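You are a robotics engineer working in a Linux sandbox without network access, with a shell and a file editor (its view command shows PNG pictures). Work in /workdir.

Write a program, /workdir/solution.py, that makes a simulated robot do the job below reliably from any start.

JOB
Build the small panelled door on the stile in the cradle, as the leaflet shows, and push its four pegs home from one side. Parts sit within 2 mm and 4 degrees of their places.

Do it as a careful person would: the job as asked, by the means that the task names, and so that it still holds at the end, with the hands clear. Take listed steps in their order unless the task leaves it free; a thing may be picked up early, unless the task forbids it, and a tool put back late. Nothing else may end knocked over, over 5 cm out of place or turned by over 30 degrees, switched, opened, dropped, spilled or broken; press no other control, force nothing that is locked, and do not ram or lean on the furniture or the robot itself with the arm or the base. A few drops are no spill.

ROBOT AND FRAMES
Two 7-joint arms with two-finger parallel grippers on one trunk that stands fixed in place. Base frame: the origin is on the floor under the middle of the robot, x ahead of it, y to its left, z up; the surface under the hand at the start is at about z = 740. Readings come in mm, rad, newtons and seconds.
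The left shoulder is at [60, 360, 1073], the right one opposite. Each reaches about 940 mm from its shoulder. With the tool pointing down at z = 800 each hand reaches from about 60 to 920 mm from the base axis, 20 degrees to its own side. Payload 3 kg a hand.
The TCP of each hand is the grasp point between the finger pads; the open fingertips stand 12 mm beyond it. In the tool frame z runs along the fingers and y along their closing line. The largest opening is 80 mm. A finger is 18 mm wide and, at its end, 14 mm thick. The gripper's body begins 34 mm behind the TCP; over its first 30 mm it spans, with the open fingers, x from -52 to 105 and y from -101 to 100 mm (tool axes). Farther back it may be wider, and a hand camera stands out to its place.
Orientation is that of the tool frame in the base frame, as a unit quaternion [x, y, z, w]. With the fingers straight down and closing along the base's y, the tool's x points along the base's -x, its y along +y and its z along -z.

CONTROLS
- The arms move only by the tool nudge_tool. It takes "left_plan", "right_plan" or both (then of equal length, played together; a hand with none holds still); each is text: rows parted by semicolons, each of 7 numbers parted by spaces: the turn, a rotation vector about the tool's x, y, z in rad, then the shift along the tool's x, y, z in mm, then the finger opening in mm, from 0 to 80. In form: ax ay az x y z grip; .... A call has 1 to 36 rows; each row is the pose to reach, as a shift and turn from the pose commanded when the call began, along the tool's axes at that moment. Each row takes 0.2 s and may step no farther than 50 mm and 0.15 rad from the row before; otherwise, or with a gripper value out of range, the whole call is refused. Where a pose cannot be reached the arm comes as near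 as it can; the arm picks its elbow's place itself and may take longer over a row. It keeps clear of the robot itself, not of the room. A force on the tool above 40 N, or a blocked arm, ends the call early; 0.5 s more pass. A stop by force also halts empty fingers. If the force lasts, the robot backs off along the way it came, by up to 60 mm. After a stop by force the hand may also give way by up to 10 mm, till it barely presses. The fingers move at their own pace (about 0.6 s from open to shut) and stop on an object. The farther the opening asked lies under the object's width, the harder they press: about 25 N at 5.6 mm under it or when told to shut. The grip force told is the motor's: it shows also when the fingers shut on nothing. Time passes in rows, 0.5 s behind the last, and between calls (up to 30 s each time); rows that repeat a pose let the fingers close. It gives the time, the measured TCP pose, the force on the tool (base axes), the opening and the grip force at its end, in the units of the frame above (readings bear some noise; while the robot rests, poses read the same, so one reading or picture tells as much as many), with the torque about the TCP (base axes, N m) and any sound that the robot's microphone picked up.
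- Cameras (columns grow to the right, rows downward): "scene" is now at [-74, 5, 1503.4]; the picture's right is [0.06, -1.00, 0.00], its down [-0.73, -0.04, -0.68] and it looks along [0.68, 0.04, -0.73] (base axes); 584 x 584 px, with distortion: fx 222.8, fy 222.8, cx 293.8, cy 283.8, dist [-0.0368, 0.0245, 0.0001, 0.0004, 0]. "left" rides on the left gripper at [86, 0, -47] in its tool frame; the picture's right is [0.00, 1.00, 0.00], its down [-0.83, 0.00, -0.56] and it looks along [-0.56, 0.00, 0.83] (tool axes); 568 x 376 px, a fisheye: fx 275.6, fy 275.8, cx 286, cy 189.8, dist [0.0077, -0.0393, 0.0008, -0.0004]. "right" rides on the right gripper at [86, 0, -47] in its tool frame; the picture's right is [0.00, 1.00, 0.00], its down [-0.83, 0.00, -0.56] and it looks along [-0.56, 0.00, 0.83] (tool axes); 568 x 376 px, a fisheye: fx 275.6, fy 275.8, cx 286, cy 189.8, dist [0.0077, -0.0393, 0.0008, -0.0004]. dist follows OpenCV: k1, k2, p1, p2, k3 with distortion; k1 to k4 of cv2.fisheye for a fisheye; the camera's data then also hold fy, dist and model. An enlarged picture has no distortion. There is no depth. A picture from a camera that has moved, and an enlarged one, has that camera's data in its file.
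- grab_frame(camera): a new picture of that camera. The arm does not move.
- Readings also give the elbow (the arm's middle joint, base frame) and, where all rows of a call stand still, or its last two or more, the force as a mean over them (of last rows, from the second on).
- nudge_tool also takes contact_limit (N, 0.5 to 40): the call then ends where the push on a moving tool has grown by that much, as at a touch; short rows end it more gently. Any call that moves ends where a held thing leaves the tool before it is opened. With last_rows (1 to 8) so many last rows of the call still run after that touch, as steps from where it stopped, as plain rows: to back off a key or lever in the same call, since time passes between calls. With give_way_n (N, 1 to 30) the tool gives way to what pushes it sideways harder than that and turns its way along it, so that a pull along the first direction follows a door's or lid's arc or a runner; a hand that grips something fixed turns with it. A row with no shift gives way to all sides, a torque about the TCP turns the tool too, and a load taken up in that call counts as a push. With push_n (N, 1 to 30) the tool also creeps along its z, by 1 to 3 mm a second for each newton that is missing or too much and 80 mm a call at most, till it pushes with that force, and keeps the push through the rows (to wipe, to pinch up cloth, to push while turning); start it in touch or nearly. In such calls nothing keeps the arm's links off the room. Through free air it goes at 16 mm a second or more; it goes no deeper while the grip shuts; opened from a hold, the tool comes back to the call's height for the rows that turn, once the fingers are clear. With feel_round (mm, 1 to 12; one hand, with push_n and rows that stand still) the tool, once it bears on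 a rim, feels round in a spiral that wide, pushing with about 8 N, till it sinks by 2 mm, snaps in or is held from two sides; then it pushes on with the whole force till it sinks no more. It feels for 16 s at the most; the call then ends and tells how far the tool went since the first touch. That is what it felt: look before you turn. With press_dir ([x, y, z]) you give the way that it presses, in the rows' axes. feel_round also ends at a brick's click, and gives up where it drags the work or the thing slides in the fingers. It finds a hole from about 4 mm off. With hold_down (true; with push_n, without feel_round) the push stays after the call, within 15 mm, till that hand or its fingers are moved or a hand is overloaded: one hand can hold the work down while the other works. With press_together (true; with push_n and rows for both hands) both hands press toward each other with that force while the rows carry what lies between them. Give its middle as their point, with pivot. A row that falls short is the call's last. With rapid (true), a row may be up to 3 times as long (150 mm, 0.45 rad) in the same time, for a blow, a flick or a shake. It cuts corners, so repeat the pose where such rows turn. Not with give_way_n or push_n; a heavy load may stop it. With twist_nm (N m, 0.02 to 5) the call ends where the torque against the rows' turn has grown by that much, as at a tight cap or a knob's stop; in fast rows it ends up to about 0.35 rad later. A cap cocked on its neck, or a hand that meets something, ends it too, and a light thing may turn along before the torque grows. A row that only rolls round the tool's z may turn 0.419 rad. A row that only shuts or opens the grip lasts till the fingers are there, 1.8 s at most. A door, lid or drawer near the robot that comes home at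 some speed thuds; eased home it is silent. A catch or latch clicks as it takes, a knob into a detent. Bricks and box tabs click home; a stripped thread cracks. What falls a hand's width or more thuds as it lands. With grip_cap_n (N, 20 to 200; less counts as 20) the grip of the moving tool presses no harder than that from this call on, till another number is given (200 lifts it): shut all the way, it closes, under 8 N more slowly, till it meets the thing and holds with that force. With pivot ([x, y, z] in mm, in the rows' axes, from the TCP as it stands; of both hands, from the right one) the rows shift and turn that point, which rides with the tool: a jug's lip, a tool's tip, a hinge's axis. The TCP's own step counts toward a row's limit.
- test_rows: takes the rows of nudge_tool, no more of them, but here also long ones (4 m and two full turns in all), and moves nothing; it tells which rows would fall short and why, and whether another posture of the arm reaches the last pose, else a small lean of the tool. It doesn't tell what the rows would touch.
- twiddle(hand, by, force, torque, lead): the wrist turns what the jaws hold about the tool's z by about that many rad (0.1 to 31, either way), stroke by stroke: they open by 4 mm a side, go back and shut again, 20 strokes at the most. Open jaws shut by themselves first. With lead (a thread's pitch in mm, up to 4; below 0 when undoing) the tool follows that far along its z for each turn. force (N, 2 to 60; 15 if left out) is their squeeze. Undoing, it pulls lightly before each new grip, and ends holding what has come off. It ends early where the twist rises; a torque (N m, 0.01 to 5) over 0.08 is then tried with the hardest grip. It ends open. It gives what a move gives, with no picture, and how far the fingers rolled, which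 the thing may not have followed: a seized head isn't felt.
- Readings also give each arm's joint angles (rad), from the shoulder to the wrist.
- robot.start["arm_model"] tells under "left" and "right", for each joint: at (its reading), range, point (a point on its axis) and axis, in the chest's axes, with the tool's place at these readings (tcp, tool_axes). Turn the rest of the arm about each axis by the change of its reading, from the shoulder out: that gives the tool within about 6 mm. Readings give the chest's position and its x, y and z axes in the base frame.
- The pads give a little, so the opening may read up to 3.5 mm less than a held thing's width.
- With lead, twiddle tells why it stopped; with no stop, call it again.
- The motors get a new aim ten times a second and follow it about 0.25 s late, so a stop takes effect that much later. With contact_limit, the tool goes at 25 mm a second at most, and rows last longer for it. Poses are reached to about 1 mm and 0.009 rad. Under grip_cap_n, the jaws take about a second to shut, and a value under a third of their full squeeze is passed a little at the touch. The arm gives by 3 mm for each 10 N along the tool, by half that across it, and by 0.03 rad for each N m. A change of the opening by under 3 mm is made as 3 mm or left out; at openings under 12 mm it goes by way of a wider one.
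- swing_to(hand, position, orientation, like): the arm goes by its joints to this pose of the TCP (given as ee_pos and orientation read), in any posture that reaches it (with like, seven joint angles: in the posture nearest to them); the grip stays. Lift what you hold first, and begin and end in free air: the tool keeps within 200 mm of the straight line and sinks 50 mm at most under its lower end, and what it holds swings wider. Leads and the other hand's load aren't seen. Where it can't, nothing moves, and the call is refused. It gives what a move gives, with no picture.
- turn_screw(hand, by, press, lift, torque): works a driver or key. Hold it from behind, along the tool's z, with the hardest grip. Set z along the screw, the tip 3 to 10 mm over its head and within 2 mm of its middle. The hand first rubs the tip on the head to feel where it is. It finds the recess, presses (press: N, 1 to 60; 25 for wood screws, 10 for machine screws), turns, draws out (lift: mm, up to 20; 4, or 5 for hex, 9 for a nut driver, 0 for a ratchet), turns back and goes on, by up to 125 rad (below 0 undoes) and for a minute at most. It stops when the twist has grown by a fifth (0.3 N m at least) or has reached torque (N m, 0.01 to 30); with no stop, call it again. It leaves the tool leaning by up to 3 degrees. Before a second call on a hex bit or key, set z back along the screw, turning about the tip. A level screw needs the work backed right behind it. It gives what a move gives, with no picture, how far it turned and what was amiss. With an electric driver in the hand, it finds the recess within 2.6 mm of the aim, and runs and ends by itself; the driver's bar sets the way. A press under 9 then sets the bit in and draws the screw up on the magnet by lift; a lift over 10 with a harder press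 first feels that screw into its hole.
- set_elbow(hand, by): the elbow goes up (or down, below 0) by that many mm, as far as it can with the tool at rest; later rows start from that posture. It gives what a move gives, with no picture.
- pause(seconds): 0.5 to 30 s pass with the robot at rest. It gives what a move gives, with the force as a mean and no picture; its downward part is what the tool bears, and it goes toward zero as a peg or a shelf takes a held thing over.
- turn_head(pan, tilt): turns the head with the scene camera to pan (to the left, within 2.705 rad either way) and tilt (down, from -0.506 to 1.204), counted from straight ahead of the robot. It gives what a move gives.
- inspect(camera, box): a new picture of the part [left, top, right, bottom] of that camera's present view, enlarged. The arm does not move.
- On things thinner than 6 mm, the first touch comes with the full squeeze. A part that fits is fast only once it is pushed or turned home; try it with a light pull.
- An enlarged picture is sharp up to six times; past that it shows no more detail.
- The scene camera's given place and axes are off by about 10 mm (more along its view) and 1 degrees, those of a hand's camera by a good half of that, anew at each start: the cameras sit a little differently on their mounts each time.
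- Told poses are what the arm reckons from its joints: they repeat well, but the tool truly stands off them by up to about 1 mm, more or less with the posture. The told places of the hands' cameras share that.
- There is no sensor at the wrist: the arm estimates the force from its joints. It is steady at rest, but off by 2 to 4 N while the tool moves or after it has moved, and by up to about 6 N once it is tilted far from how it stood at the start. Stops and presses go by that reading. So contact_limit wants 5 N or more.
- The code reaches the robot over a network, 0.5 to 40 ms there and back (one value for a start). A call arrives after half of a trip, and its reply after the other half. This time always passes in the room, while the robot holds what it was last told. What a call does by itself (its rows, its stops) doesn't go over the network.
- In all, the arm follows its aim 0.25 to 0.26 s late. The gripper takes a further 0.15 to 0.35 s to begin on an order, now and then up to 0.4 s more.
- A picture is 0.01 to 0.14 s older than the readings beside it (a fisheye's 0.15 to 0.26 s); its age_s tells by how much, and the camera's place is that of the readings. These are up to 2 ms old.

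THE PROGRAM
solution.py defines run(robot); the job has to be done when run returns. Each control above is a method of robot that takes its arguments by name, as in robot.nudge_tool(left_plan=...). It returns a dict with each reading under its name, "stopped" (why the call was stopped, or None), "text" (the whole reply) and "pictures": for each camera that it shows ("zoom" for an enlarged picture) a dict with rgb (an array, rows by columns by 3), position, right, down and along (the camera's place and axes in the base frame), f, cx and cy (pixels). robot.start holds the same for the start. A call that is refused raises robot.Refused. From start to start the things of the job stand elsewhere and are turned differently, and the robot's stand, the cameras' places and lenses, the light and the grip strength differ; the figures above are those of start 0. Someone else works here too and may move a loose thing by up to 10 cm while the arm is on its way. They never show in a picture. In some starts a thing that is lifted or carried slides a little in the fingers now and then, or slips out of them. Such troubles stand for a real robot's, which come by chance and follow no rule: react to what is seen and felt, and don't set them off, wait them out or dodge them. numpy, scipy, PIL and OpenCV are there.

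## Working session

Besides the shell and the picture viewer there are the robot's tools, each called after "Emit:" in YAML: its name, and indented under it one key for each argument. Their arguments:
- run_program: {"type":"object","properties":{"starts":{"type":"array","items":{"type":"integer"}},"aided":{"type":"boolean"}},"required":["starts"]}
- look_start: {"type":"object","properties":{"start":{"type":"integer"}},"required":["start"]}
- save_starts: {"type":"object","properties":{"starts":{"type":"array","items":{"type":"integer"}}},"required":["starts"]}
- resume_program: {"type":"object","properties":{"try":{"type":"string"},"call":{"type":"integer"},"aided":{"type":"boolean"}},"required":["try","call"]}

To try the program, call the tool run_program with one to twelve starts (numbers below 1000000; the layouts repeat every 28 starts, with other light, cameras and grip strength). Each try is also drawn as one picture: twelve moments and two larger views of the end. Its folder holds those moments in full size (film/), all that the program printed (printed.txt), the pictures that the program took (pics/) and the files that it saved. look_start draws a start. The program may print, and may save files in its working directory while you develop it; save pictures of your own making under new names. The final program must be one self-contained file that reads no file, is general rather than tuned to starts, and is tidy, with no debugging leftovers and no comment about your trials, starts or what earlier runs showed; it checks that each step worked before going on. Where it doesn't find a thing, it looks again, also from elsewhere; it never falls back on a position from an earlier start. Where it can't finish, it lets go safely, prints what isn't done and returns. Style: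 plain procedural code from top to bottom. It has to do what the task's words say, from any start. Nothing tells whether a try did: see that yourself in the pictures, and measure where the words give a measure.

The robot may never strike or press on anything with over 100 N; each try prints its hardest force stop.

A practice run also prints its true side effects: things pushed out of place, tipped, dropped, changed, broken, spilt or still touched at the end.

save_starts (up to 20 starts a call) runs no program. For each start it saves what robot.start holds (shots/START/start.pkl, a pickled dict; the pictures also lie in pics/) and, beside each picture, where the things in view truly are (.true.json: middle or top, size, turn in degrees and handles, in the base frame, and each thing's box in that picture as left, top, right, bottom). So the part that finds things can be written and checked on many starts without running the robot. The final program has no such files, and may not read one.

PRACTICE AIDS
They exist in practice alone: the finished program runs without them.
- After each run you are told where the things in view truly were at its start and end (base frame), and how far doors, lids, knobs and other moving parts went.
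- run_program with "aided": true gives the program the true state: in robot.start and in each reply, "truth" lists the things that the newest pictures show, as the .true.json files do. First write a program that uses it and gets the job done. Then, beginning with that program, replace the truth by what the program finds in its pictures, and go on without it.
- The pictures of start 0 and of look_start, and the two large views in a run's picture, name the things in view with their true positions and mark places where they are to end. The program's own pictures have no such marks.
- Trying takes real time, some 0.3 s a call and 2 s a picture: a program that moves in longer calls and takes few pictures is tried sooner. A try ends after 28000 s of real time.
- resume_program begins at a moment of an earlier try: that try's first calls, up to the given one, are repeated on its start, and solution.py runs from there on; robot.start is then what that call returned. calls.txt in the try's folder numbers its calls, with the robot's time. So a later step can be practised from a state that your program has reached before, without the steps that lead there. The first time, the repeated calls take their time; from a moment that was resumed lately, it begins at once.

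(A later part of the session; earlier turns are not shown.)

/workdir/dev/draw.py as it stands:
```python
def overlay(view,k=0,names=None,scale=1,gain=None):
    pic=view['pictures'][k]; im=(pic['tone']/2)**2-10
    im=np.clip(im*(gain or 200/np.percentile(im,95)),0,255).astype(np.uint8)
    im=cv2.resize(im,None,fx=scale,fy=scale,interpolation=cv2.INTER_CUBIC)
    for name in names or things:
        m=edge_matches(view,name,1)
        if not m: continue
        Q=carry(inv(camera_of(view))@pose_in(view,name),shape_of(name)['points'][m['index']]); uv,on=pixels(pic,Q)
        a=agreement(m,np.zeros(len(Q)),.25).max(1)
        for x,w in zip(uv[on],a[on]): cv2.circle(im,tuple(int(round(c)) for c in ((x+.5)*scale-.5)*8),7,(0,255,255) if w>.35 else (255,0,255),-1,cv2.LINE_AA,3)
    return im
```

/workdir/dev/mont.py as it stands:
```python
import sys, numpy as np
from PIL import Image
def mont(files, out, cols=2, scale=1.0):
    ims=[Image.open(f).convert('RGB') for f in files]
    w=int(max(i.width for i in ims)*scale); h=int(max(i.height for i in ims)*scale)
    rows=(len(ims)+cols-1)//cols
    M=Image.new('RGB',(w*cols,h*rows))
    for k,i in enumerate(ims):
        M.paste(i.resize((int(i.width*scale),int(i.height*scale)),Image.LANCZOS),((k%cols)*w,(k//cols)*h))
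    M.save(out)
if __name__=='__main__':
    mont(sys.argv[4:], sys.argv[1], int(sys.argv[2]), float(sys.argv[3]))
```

View /workdir/runs/009_start6/film.png

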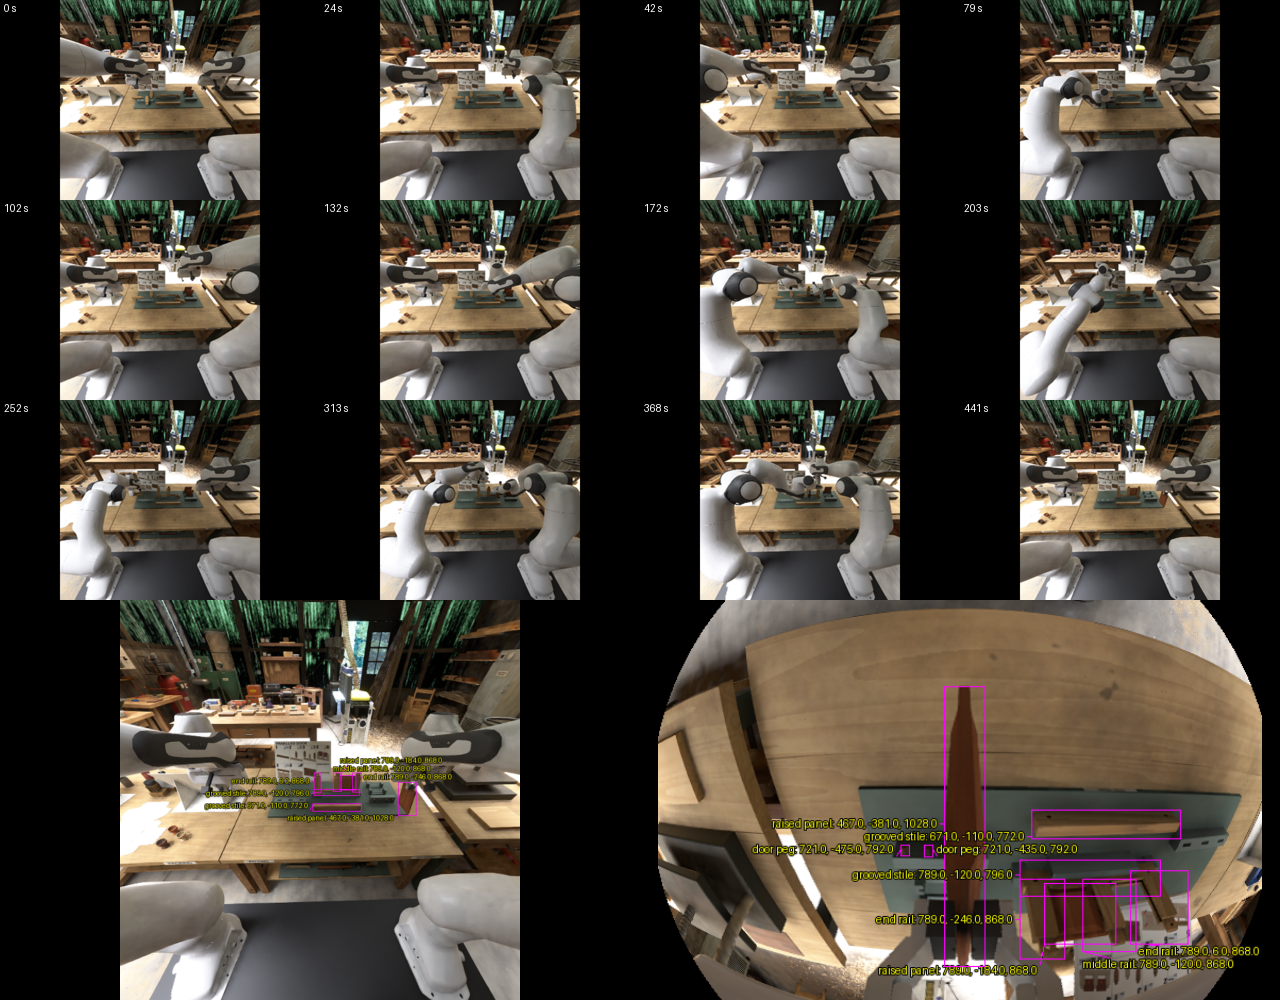

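```bash
cd /workdir/runs/009_start6; python3 ../../dev/mont.py /tmp/a.png 1 0.8 v027* v028* v029*;  python3 ../../dev/mont.py /tmp/b.png 1 0.8 v012* v019* v025*; sed -n '78,100p;366,378p' calls.txt | cut -c1-200; tail -8 printed.txt | cut -c1-200
```

```text
78 79.0 s nudge_tool
79 81.0 s nudge_tool
80 84.8 s nudge_tool
81 85.8 s pause
82 85.8 s inspect
83 85.8 s inspect
84 89.9 s swing_to
85 91.1 s swing_to
86 92.2 s pause
87 92.2 s inspect
88 92.2 s inspect
89 94.5 s swing_to
90 96.2 s swing_to
91 98.5 s swing_to
92 100.0 s swing_to
93 101.8 s swing_to
94 103.7 s swing_to
95 104.7 s pause
96 104.7 s inspect
97 104.8 s inspect
98 104.8 s inspect
99 104.8 s inspect
100 104.9 s inspect
366 404.4 s pause
367 404.4 s inspect
368 404.5 s inspect
369 405.4 s nudge_tool
370 408.4 s nudge_tool
371 409.9 s nudge_tool
372 413.4 s nudge_tool
373 414.4 s pause
374 414.5 s inspect
375 414.5 s inspect
376 416.4 s swing_to
377 418.0 s swing_to
378 419.9 s swing_to
[ 500 378] take far panel panel left w 14.0 skew 0 tcp in part [  0.  -8. -32.] z [ 0.01 -1.   -0.04] from right
[ 508 385]  refit v29 far panel score 0.39 n [424] moved [-0.99  0.61 -0.91 -4.29  2.09 -4.07] at [599.15 -35.15 930.18] slack [0.81]
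the far panel has moved
[ 516 391] end; robot time 469
[ 516 391] near panel right panel [ 0.7  -0.63  0.46 -0.29 -0.71  0.08]
[ 516 391] rail 1 left end rail [-0.1   0.11  0.08 -0.06  0.01 -0.29]
[ 516 391] rail 3 right end rail [ 0.14  0.51 -0.1  -0.09  0.04 -0.46]
[ 516 391] rail 2 middle rail [-0.16  0.3  -0.09 -0.16  0.02  0.01]
```

View /tmp/a.png

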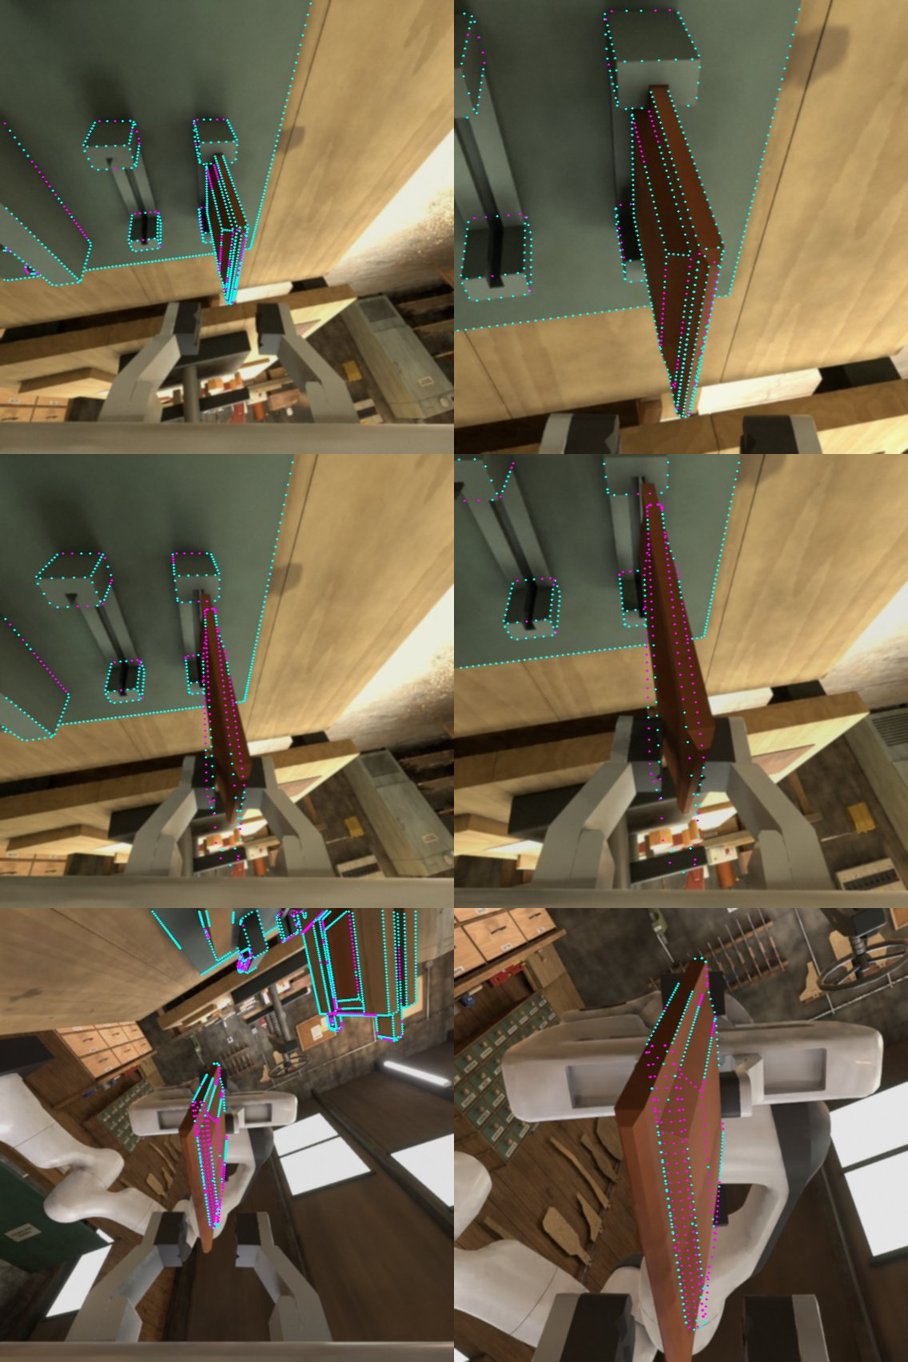

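View /tmp/b.png

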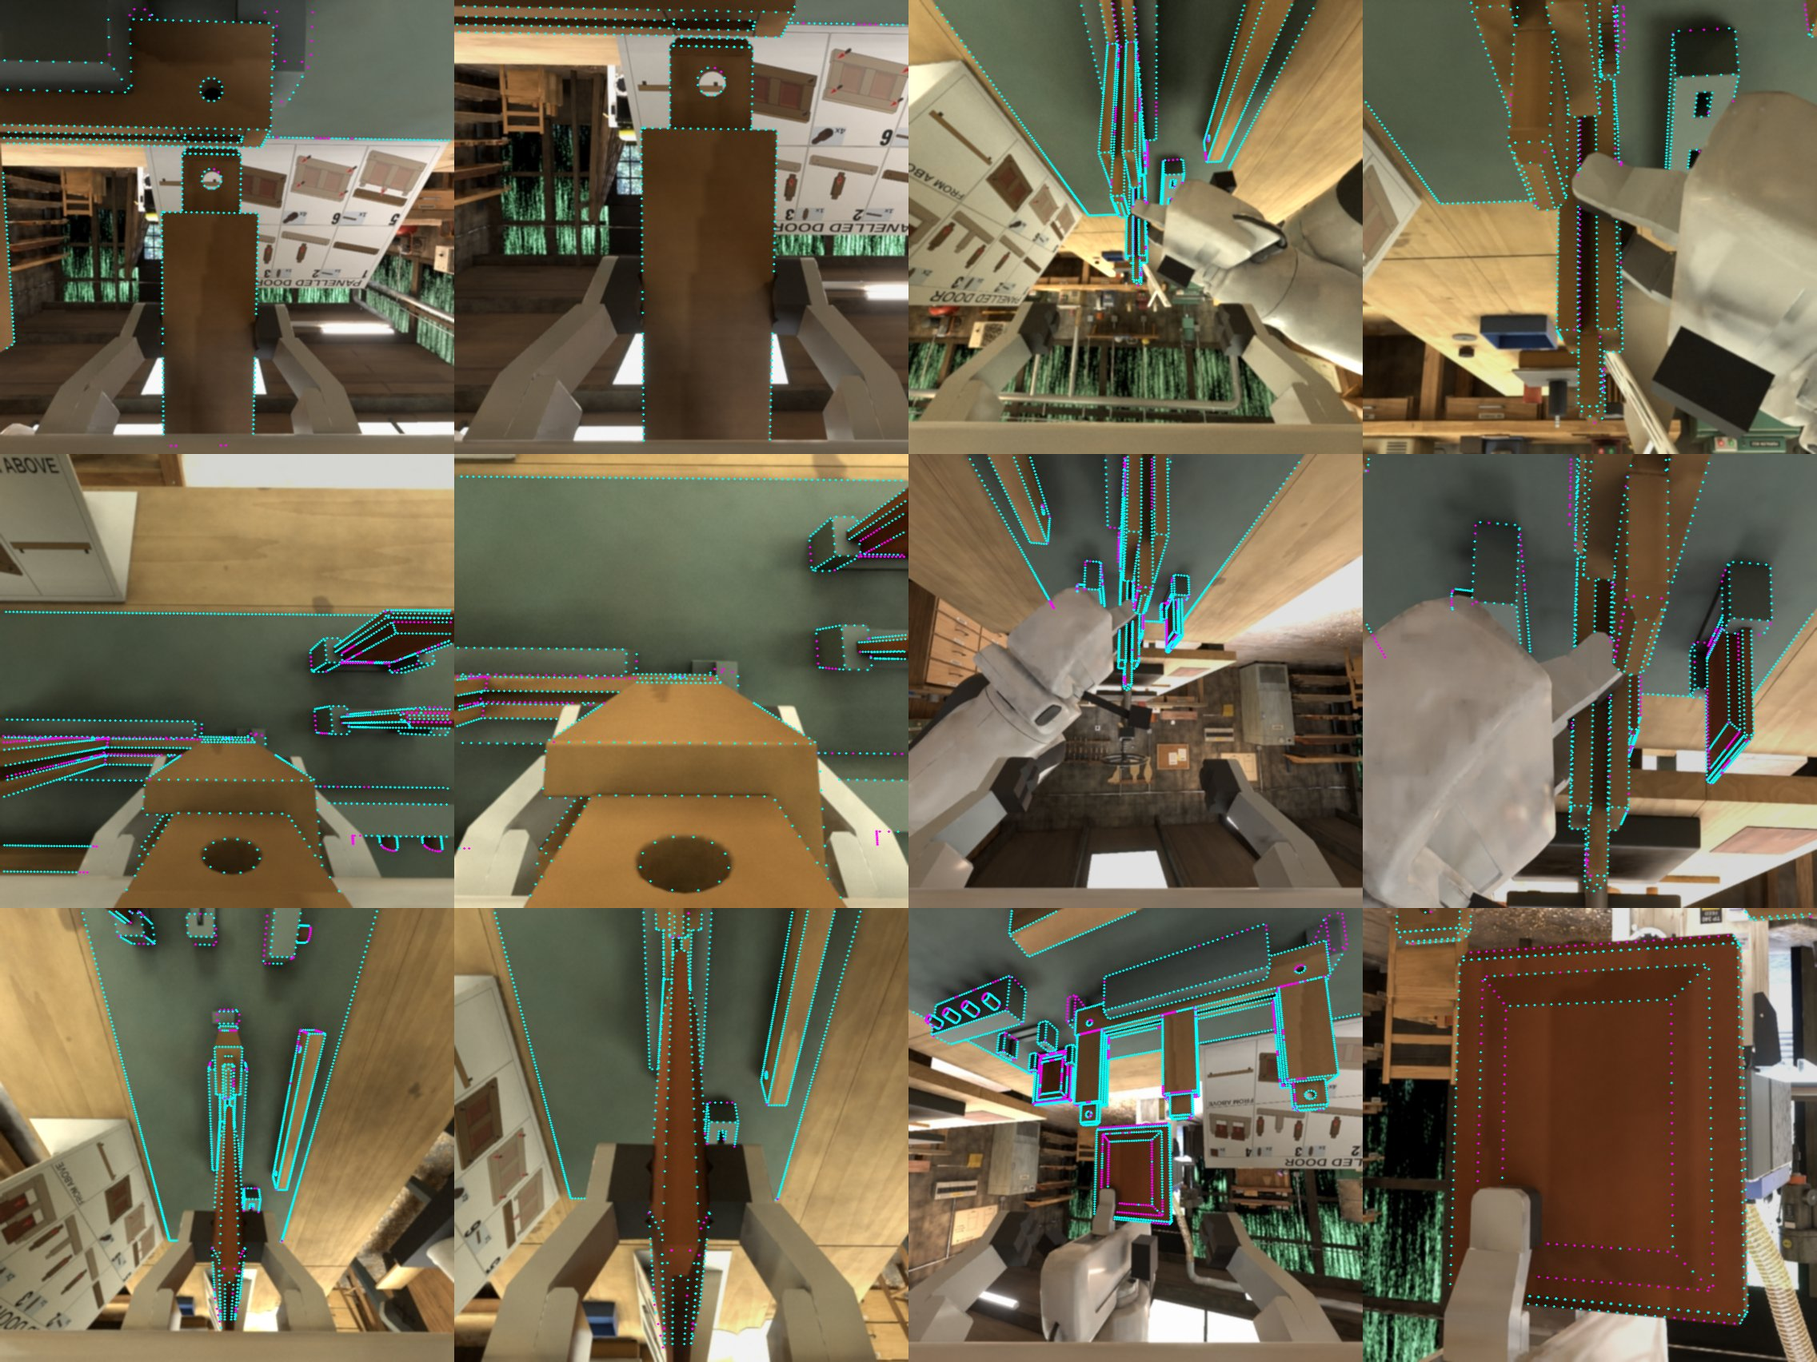

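```bash
cd /workdir; ls; ls runs; wc -l src/*; cat build.sh; cat src/10_*.py src/20_*.py src/30_*.py
```

```text
build.sh
data
dev
pics
runs
shots
solution.py
src
start0
002_start0
003_start3
004_start3
005_start3
006_start3
007_start0
007_start10
008_start1
008_start11
008_start12
008_start13
008_start2
008_start3
008_start4
008_start5
008_start6
008_start7
008_start8
008_start9
009_start6
   85 src/10_geometry.py
  143 src/20_shapes.py
  168 src/30_arm.py
  107 src/40_motion.py
  203 src/50_seeing.py
  189 src/55_finding.py
  187 src/60_planning.py
  110 src/65_looking.py
  159 src/70_handling.py
   95 src/80_job.py
 1446 total
#!/bin/bash
cd /workdir
if [ "$1" = final ]; then cat src/*.py > solution.py; else cat src/*.py dev/draw.py dev/debug.py $@ > solution.py; fi
python3 -c "import ast;ast.parse(open('solution.py').read())"
"""Builds the panelled door: middle rail, end rails, panels, top stile, pegs.

Every part is found by fitting its edges to pictures from the hand cameras. It is picked up,
passed from hand to hand where reach or grip demand it, lined up over its joint by sight, pushed
home and measured again. Lengths are in mm; poses are 4 x 4 matrices in the base frame.
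"""
import itertools

import cv2
import numpy as np
from scipy.spatial.transform import Rotation

HANDS = ('left', 'right')
OTHER = {'left': 'right', 'right': 'left'}
SIDE = {'left': 1, 'right': -1}
X, Y, Z = np.eye(3)
inv = np.linalg.inv
norm = np.linalg.norm

things = {}     # name -> kind, pose, and while it is carried the hand and the pose in that hand
arms = {}       # hand -> kinematics, last readings, commanded pose and opening, camera correction


class Setback(Exception):
    """A step did not work; the caller looks again and tries anew."""


# ---------------------------------------------------------------- poses

def frame(R=np.eye(3), p=(0, 0, 0)):
    T = np.zeros(np.broadcast_shapes(np.shape(R)[:-2], np.shape(p)[:-1]) + (4, 4))
    T[..., :3, :3], T[..., :3, 3], T[..., 3, 3] = R, p, 1
    return T


def turn(axis, angle):
    K = np.cross(np.eye(3), axis)
    a = np.asarray(angle)[..., None, None]
    return np.eye(3) + np.sin(a) * K + (1 - np.cos(a)) * (K @ K)


def shift(x=0, y=0, z=0):
    return frame(p=(x, y, z))


def spin(axis, degrees):
    return frame(turn(axis, np.radians(degrees)))


def twist(v):
    """The pose of a shift v[:3] and a rotation vector v[3:]."""
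    v = np.asarray(v, float)
    return frame(Rotation.from_rotvec(v[..., 3:]).as_matrix(), v[..., :3])


def untwist(T):
    return np.r_[T[:3, 3], Rotation.from_matrix(T[:3, :3]).as_rotvec()]


def apart(A, B):
    """Distance and angle in degrees between two poses."""
    d = untwist(inv(A) @ B)
    return norm(d[:3]), np.degrees(norm(d[3:]))


def flip(R):
    return np.swapaxes(R, -1, -2)


def rotate(R, v):
    return (R @ np.asarray(v)[..., None])[..., 0]


def carry(T, points):
    return np.asarray(points, float) @ flip(T[..., :3, :3]) + (T[..., None, :3, 3] if T.ndim > 2 else T[:3, 3])


def unit(v):
    return v / (norm(v, axis=-1, keepdims=True) + 1e-12)


def grid(*axes):
    return np.array(list(itertools.product(*axes)), float)


# ---------------------------------------------------------------- shapes of the parts and the jig

def block(x, y, z, narrow=None):
    """Corners of a block; narrow = (axis, insets) draws in its second face along that axis."""
    corners = grid(x, y, z).reshape(2, 2, 2, 3)
    if narrow:
        face = np.moveaxis(corners, narrow[0], 0)[1]
        face -= np.sign(face - face.mean((0, 1))) * narrow[1]
    return corners


def ring(centre, radius, count=12):
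    """A circle round the x axis, as segments."""
    a = np.arange(count + 1) * 2 * np.pi / count
    p = np.array(centre) + radius / np.cos(np.pi / count) * np.c_[0 * a, np.cos(a), np.sin(a)]
    return list(zip(p, p[1:]))


def sample_lines(lines, step):
    points, ways = [np.zeros((0, 3))], [np.zeros((0, 3))]
    for a, b in np.array(lines, float):
        n = max(1, int(norm(b - a) / step))
        points.append(a + (b - a) * (np.arange(n)[:, None] + .5) / n)
        ways.append(np.tile(unit(b - a), (n, 1)))
    return np.concatenate(points), np.concatenate(ways)


def block_edges(blocks):
    return [e for c in blocks for axis in range(3) for e in np.moveaxis(c, axis, 2).reshape(4, 2, 3)]


def as_boxes(blocks):
    """Middles and half sizes."""
    return np.array([[c.mean((0, 1, 2)), np.ptp(c.reshape(8, 3), axis=0) / 2] for c in blocks])


def make_shape(blocks, bulk, step, lines=(), own_edges=True):
    """blocks hide what is behind them and give the edges to look for; bulk is what can collide."""
    planes = []
    for c in blocks:
        for face in itertools.chain(*(np.moveaxis(c, axis, 0) for axis in range(3))):
            n = unit(np.cross(face[1, 1] - face[0, 0], face[1, 0] - face[0, 1]))
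            n *= np.sign(n @ (face.mean((0, 1)) - c.mean((0, 1, 2))))
            planes.append(np.r_[n, n @ face[0, 0]])
    planes = np.array(planes)
    points, ways = sample_lines(block_edges(blocks) if own_edges else [], step)
    u = unit(np.cross(ways, [.31, .53, .79]))
    filled = np.zeros(len(points))
    for a in np.arange(72) * np.pi / 36:
        near = points + .1 * (u * np.cos(a) + np.cross(ways, u) * np.sin(a))
        outside = (near @ planes[:, :3].T - planes[:, 3]).reshape(len(near), len(blocks), 6).max(2)
        filled += (outside.min(1) < 1e-6) / 72
    crease = (abs(filled - .5) > .025) & (filled < .97)
    more_points, more_ways = sample_lines(lines, step)
    points = np.r_[points[crease], more_points]
    return dict(planes=planes.astype(np.float32), points=points, ways=np.r_[ways[crease], more_ways],
                normals=np.zeros_like(points), boxes=as_boxes(bulk), skin=sample_lines(block_edges(bulk), 6)[0],
                corners=np.reshape(bulk, (-1, 3)), radius=norm(blocks, axis=-1).max())


def rail_shape(middle):
    """x through the faces, z along the rail; an end rail has its groove towards +y."""
    blocks = [block((-3.5, 3.5), (-13 if middle else -20, 13), (-52, 52))]
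    holes = []
    for k in (-1, 1):
        blocks += [block((3.5 * k, 11 * k), (-20, 20), (-52, 52)), block((-3.9, 3.9), (-13, 13), (52 * k, 77.8 * k)),
                   block((-3.9, 3.9), (-13, 13), (77.8 * k, 81 * k), (2, (2.1, 2.1, 0)))]
        if not middle:
            holes += ring((-3.9, 0, 67 * k), 4.35) + ring((3.9, 0, 67 * k), 4.35)
    bulk = [block((-11, 11), (-20, 20), (-52, 52)), block((-4, 4), (-13, 13), (-81, 81))]
    return make_shape(blocks, bulk, 2.2, holes)


def stile_shape():
    """x through the faces, y along the stile, groove and mortises towards +z."""
    cuts = (-150, -139.4, -112.8, -13.3, 13.3, 112.8, 139.4, 150)
    blocks = [block((-11, 11), y, (-20, 20)) for y in (cuts[:2], cuts[-2:])]
    for i in range(1, 6):
        half, floor = (4.25, -10) if i % 2 else (3.45, 13)
        blocks += [block(x, cuts[i:i + 2], (-20, 20)) for x in ((-11, -half), (half, 11))]
        blocks.append(block((-half, half), cuts[i:i + 2], (-20, floor)))
    holes = [line for centre in grid((-11, 11), (-126.1, 126.1), [5.1]) for line in ring(centre, 4.35)]
    return make_shape(blocks, [block((-11, 11), (-150, 150), (-20, 20))], 3, holes)


def panel_shape():
    blocks = [block((-3, 3), (-48.9, 48.9), (-55.4, 55.4))]
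    for k in (-1, 1):
        blocks += [block((3 * k, 7 * k), (-39.7, 39.7), (-49.2, 49.2), (0, (0, 11.2, 11.2))),
                   block((-3, 3), (-48.9, 48.9), (55.4 * k, 58.3 * k), (2, (1.8, 1.8, 0)))]
    bulk = [block((-3, 3), (-49, 49), (-58, 58)), block((-7, 7), (-30, 30), (-40, 40))]
    return make_shape(blocks, bulk, 3)


def peg_shape():
    """x towards the tip, from the shoulder under the head. Its sides show as outlines only."""
    blocks = [carry(spin(X, a), block(x, (-.9 * r, .9 * r), (-.37 * r, .37 * r)))
              for x, r in (((-13.4, 0), 6.5), ((0, 19.5), 3.9)) for a in (0, 45, 90, 135)]
    rims = ring((-14, 0, 0), 5.6, 20) + ring((0, 0, 0), 6.5, 20) + ring((21, 0, 0), 2.6, 12)
    bulk = [block((-14, 0), (-5.5, 5.5), (-5.5, 5.5)), block((0, 21), (-3.5, 3.5), (-3.5, 3.5))]
    shape = make_shape(blocks, bulk, 3, rims, own_edges=False)
    side, ways = sample_lines([((-13, 6.5, 0), (0, 6.5, 0)), ((0, 3.9, 0), (18, 3.9, 0))], 1)
    for T in spin(X, np.arange(0, 360, 12)):
        for key, rows in (('points', carry(T, side)), ('ways', ways), ('normals', np.tile(T[:3, 1], (len(side), 1)))):
            shape[key] = np.r_[shape[key], rows]
    return shape


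def jig_shape():
    """The board with cradle, socket block, peg block and panel racks; z = 0 on the bench."""
    bulk = [block((-170, 170), (-430, 430), (0, 12)), block((-69.8, -44), (-375, -215), (12, 64))]
    for k in (-1, 1):
        bulk += [block((11.4 * k, 27 * k), (-95, 95), (12, 63)), block((-14, 14), (150.6 * k, 164 * k), (12, 52))]
        bulk += [block((x - 14, x + 14), (41 * k - 290, 58 * k - 290), (12, 52)) for x in (30, 105)]
    sockets = [block(x, (200, 400), (12, 44)) for x in ((-78, -64.5), (-55.5, -42))]
    sockets += [block((-64.5, -55.5), y, (12, 44)) for y in ((200, 216.3), (243.7, 286.3), (313.7, 356.3), (383.7, 400))]
    room = [block((-78, -42), (200, 400), (12, 44)), block((-12, 12), (-150, 150), (12, 36)),
            block((-600, 500), (-900, 900), (-80, 0)), block((-200, 400), (-1200, -640), (0, 330)),
            block((-150, 400), (620, 1000), (0, 130))]
    room += [block((195 + .6 * z, 500), (0, 460), (z, z + 45)) for z in range(0, 270, 45)]
    return make_shape(bulk + sockets, bulk + room, 5)


SHAPES = {'middle rail': rail_shape(True), 'end rail': rail_shape(False), 'stile': stile_shape(),
          'panel': panel_shape(), 'peg': peg_shape(), 'jig': jig_shape()}
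HALF_TURNS = [np.eye(4), spin(Y, 180), spin(Z, 180), spin(X, 180)]
SYMMETRIES = {'middle rail': HALF_TURNS, 'end rail': HALF_TURNS[:2], 'stile': HALF_TURNS[::2],
              'panel': HALF_TURNS, 'peg': list(spin(X, np.arange(0, 360, 15)))}


def pose_of(name):
    thing = things[name]
    return arms[thing['hand']]['pose'] @ thing['grip'] if thing.get('hand') else thing['pose']


def shape_of(name):
    return SHAPES[things[name]['kind']]


def held_by(hand):
    return next((name for name, thing in things.items() if thing.get('hand') == hand), None)


# ---------------------------------------------------------------- the arms: kinematics and clearance

def balls(radius, *axes):
    centres = grid(*axes)
    return np.c_[centres, np.full(len(centres), radius)]


PALM = np.r_[balls(19, [0], np.linspace(-84, 84, 9), (-54, -75, -96)), balls(7, (-7, 7), np.linspace(-90, 90, 15), [-41]),
             balls(28, [0], (-40, 0, 40), [-82]), balls(7, (-46, -36), (-10, 0, 10), (-52, -62, -72, -81)),
             balls(22, [90], [0], [-66]), balls(11, [42], [0], [-89]), balls(11, [62], [0], [-80]),
             balls(26, [0], (-70, 70), [-135]), balls(49, [0], [0], (-145, -195, -245))]
FINGER = np.r_[balls(3.5, (-5.5, 0, 5.5), (3.5, 11), (-3, 3, 8.5)), balls(6, (-4.5, 4.5), [14], [-11]),
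               balls(6, (-4.5, 4.5), [18.5], (-19, -28))]
CAMERA = frame(np.array([[0, -.828, -.5607], [1, 0, 0], [0, -.5607, .828]]), (86, 0, -47))
DOWN = spin(Y, 180)


def hand_balls(opening):
    finger = FINGER + [0, opening / 2, 0, 0]
    return np.r_[PALM, finger, finger * [1, -1, 1, 1]]


def put_balls(T, spheres):
    centres = carry(T, spheres[:, :3])
    return np.concatenate([centres, np.broadcast_to(spheres[:, 3:], centres.shape[:-1] + (1,))], -1)


def set_up_arms(start):
    chest = frame(np.array(start['chest axes']).T, start['chest position'])
    for hand in HANDS:
        model = start['arm_model'][hand]
        tool = frame(Rotation.from_matrix(np.array(model['tool_axes']).T).as_matrix(), model['tcp'])
        arms[hand] = dict(at=np.array(model['at']), range=np.array(model['range']), tool=chest @ tool,
                          points=carry(chest, model['point']), axes=unit(rotate(chest[:3, :3], model['axis'])),
                          opening=80, lens=np.eye(4))
    note(start)
    for arm in arms.values():
        arm['aim'] = arm['pose']


def note(reply):
    for hand, arm in arms.items():
        arm['pose'] = frame(Rotation.from_quat(reply[hand + '_orientation']).as_matrix(), reply[hand + '_ee_pos'])
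        arm['joints'] = np.array(reply[hand + '_joint angles'])
        arm['gap'] = reply[hand + '_finger_gap']
        arm['force'] = np.array(reply[hand + '_contact_force'])
    return reply


def forward(hand, joints):
    """Tool poses for rows of joint angles, and balls that cover the links."""
    arm = arms[hand]
    T, points, axes = np.eye(4), [], []
    for i, (point, axis) in enumerate(zip(arm['points'], arm['axes'])):
        R = turn(axis, joints[..., i] - arm['at'][i])
        T = T @ frame(R, point - R @ point)
        points.append(T[..., :3, :3] @ point + T[..., :3, 3])
        axes.append(T[..., :3, :3] @ axis)
    shoulder, elbow, wrist, plate = points[0], points[3], points[4], -SIDE[hand] * axes[5]
    root = elbow + (wrist - elbow) * .3
    root = wrist + axes[4] * ((root - wrist) * axes[4]).sum(-1, keepdims=True)
    links = [((shoulder + points[2]) / 2, 75), (elbow, 85), (root, 65), ((root + wrist) / 2, 55), (wrist, 66),
             (wrist + 75 * plate, 52), ((root + wrist) / 2 + 60 * plate, 48)]
    return T @ arm['tool'], np.stack([np.concatenate([c, 0 * c[..., :1] + r], -1) for c, r in links], -2)


def angle_about(axis, a, b):
    return np.arctan2(np.cross(a, b) @ axis, (a * b).sum(-1) - (a @ axis) * (b @ axis))


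def meet(axis_a, a, axis_b, b, branch):
    """The turns about two square axes that bring the vectors a and b together."""
    u, v = a @ axis_a, b @ axis_b
    w = branch * np.sqrt((b * b).sum(-1) - u * u - v * v)
    c = u[:, None] * axis_a + v[:, None] * axis_b + w[:, None] * np.cross(axis_a, axis_b)
    return angle_about(axis_a, a, c), angle_about(axis_b, b, c)


@np.errstate(invalid='ignore')
def postures(hand, T):
    """The joint angles that reach T, solved in closed form for each setting of the last joint."""
    arm = arms[hand]
    axes, points, limits = arm['axes'], arm['points'], arm['range']
    t7 = np.linspace(*limits[6], 140) - arm['at'][6]
    G, R7 = T @ inv(arm['tool']), turn(axes[6], -t7)
    reach = points[0] - carry(G, R7 @ (points[4] - points[6]) + points[6])
    u, v = points[4] - points[3], points[0] - points[3]
    bend = angle_about(axes[3], u, v)
    t4 = bend - np.sign(bend) * np.arccos((u @ u + v @ v - (reach ** 2).sum(1)) / (2 * norm(u) * norm(v)))
    near = np.isfinite(t4)
    t7, t4, reach, R6 = t7[near], t4[near], reach[near], G[:3, :3] @ R7[near]
    R4, found = turn(axes[3], t4), []
    for branch in (-1, 1) if near.any() else ():
        t5, t6 = meet(axes[4], flip(R4) @ v - u, axes[5], rotate(flip(R6), reach), branch)
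        R3 = R6 @ flip(R4 @ turn(axes[4], -t5) @ turn(axes[5], t6))
        for over in (-1, 1):
            t1, t2 = meet(axes[0], R3 @ axes[2], axes[1], axes[2] + 0 * reach, over)
            t3 = angle_about(axes[2], axes[1], flip(turn(axes[0], -t1) @ turn(axes[1], t2)) @ R3 @ axes[1])
            found.append(np.c_[-t1, t2, t3, t4, -t5, t6, t7] + arm['at'])
    middle = limits.mean(1)
    q = (np.concatenate(found + [np.zeros((0, 7))]) - middle + np.pi) % (2 * np.pi) - np.pi + middle
    return q[((q > limits[:, 0] + .12) & (q < limits[:, 1] - .12)).all(1) & (q[:, 3] > .66) & (abs(q[:, 0]) < 1.9)]


def strain(hand, q):
    """Grows near the joints' limits, with a stretched arm and with the elbow swung aside."""
    limits = arms[hand]['range']
    tight = np.maximum(0, .45 - np.minimum(q - limits[:, 0], limits[:, 1] - q))
    return 12 * (tight ** 2).sum(-1) + 8 * np.maximum(0, 1 - q[..., 3]) ** 2 + .12 * (q[..., 0] ** 2 + q[..., 2] ** 2)


def obstacles(skip=()):
    """The boxes of everything but the named things: inverse poses and half sizes."""
    names = [name for name in things if name not in skip]
    if not names:
        return shift(z=-660)[None], np.array([[2000, 2000, 100.]])
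    return (np.concatenate([inv(pose_of(name) @ frame(p=shape_of(name)['boxes'][:, 0])) for name in names]),
            np.concatenate([shape_of(name)['boxes'][:, 1] for name in names]))


def box_gap(spheres, boxes):
    """The least gap between each set of balls and the boxes; below 0 they overlap."""
    to_box, half = (np.float32(a) for a in boxes)
    sets = np.float32(spheres).reshape((-1,) + spheres.shape[-2:])
    gaps = []
    for s in np.array_split(sets, 1 + sets.size * len(half) // 400000):
        out = [abs(s[..., :3] @ to_box[:, k, :3].T + to_box[:, k, 3]) - half[:, k] for k in range(3)]
        gap = np.sqrt(sum(np.maximum(d, 0) ** 2 for d in out)) + np.minimum(np.maximum(np.maximum(*out[:2]), out[2]), 0)
        gaps.append((gap.min(2) - s[..., 3]).min(1))
    return np.concatenate(gaps).reshape(spheres.shape[:-2])


def ball_gap(a, b):
    square = (a[..., :3] ** 2).sum(-1)[..., None] + (b[:, :3] ** 2).sum(1) - 2 * a[..., :3] @ b[:, :3].T
    return (np.sqrt(np.maximum(square, 0)) - a[..., 3:] - b[:, 3]).min((-1, -2))


def arm_balls(hand, q=None, load=False):
    """Balls that cover an arm and its hand, and with load also what it carries."""
    arm, name = arms[hand], held_by(hand)
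    T, links = forward(hand, arm['joints'] if q is None else q)
    spheres = hand_balls(arm['gap'])
    if load and name:
        skin = carry(things[name]['grip'], shape_of(name)['skin'][::2])
        spheres = np.r_[spheres, np.c_[skin, np.zeros(len(skin))]]
    return np.concatenate([links, put_balls(arm['pose'] if q is None else T, spheres)], -2)


def best_posture(hand, poses, boxes, clear_of=None):
    """The easiest posture at the first pose from which the arm can follow the others: cost and angles."""
    first = postures(hand, poses[0])
    cost, last = strain(hand, first), first
    for T in poses[1:]:
        options = postures(hand, T) if len(first) else []
        if not len(options):
            return np.inf, None
        step = abs(last[:, None] - options).max(2)
        last = options[step.argmin(1)]
        cost = np.maximum(cost, strain(hand, last)) + np.where(step.min(1) > .55, np.inf, 0)
    if not len(first):
        return np.inf, None
    links = np.concatenate([forward(hand, first)[1], forward(hand, last)[1]], 1)
    cost = cost + np.where(box_gap(links, boxes) < 10, np.inf, 0)
    if clear_of is not None:
        cost = cost + np.where(ball_gap(links, clear_of) < 25, np.inf, 0)
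    return cost.min(), first[cost.argmin()]
```

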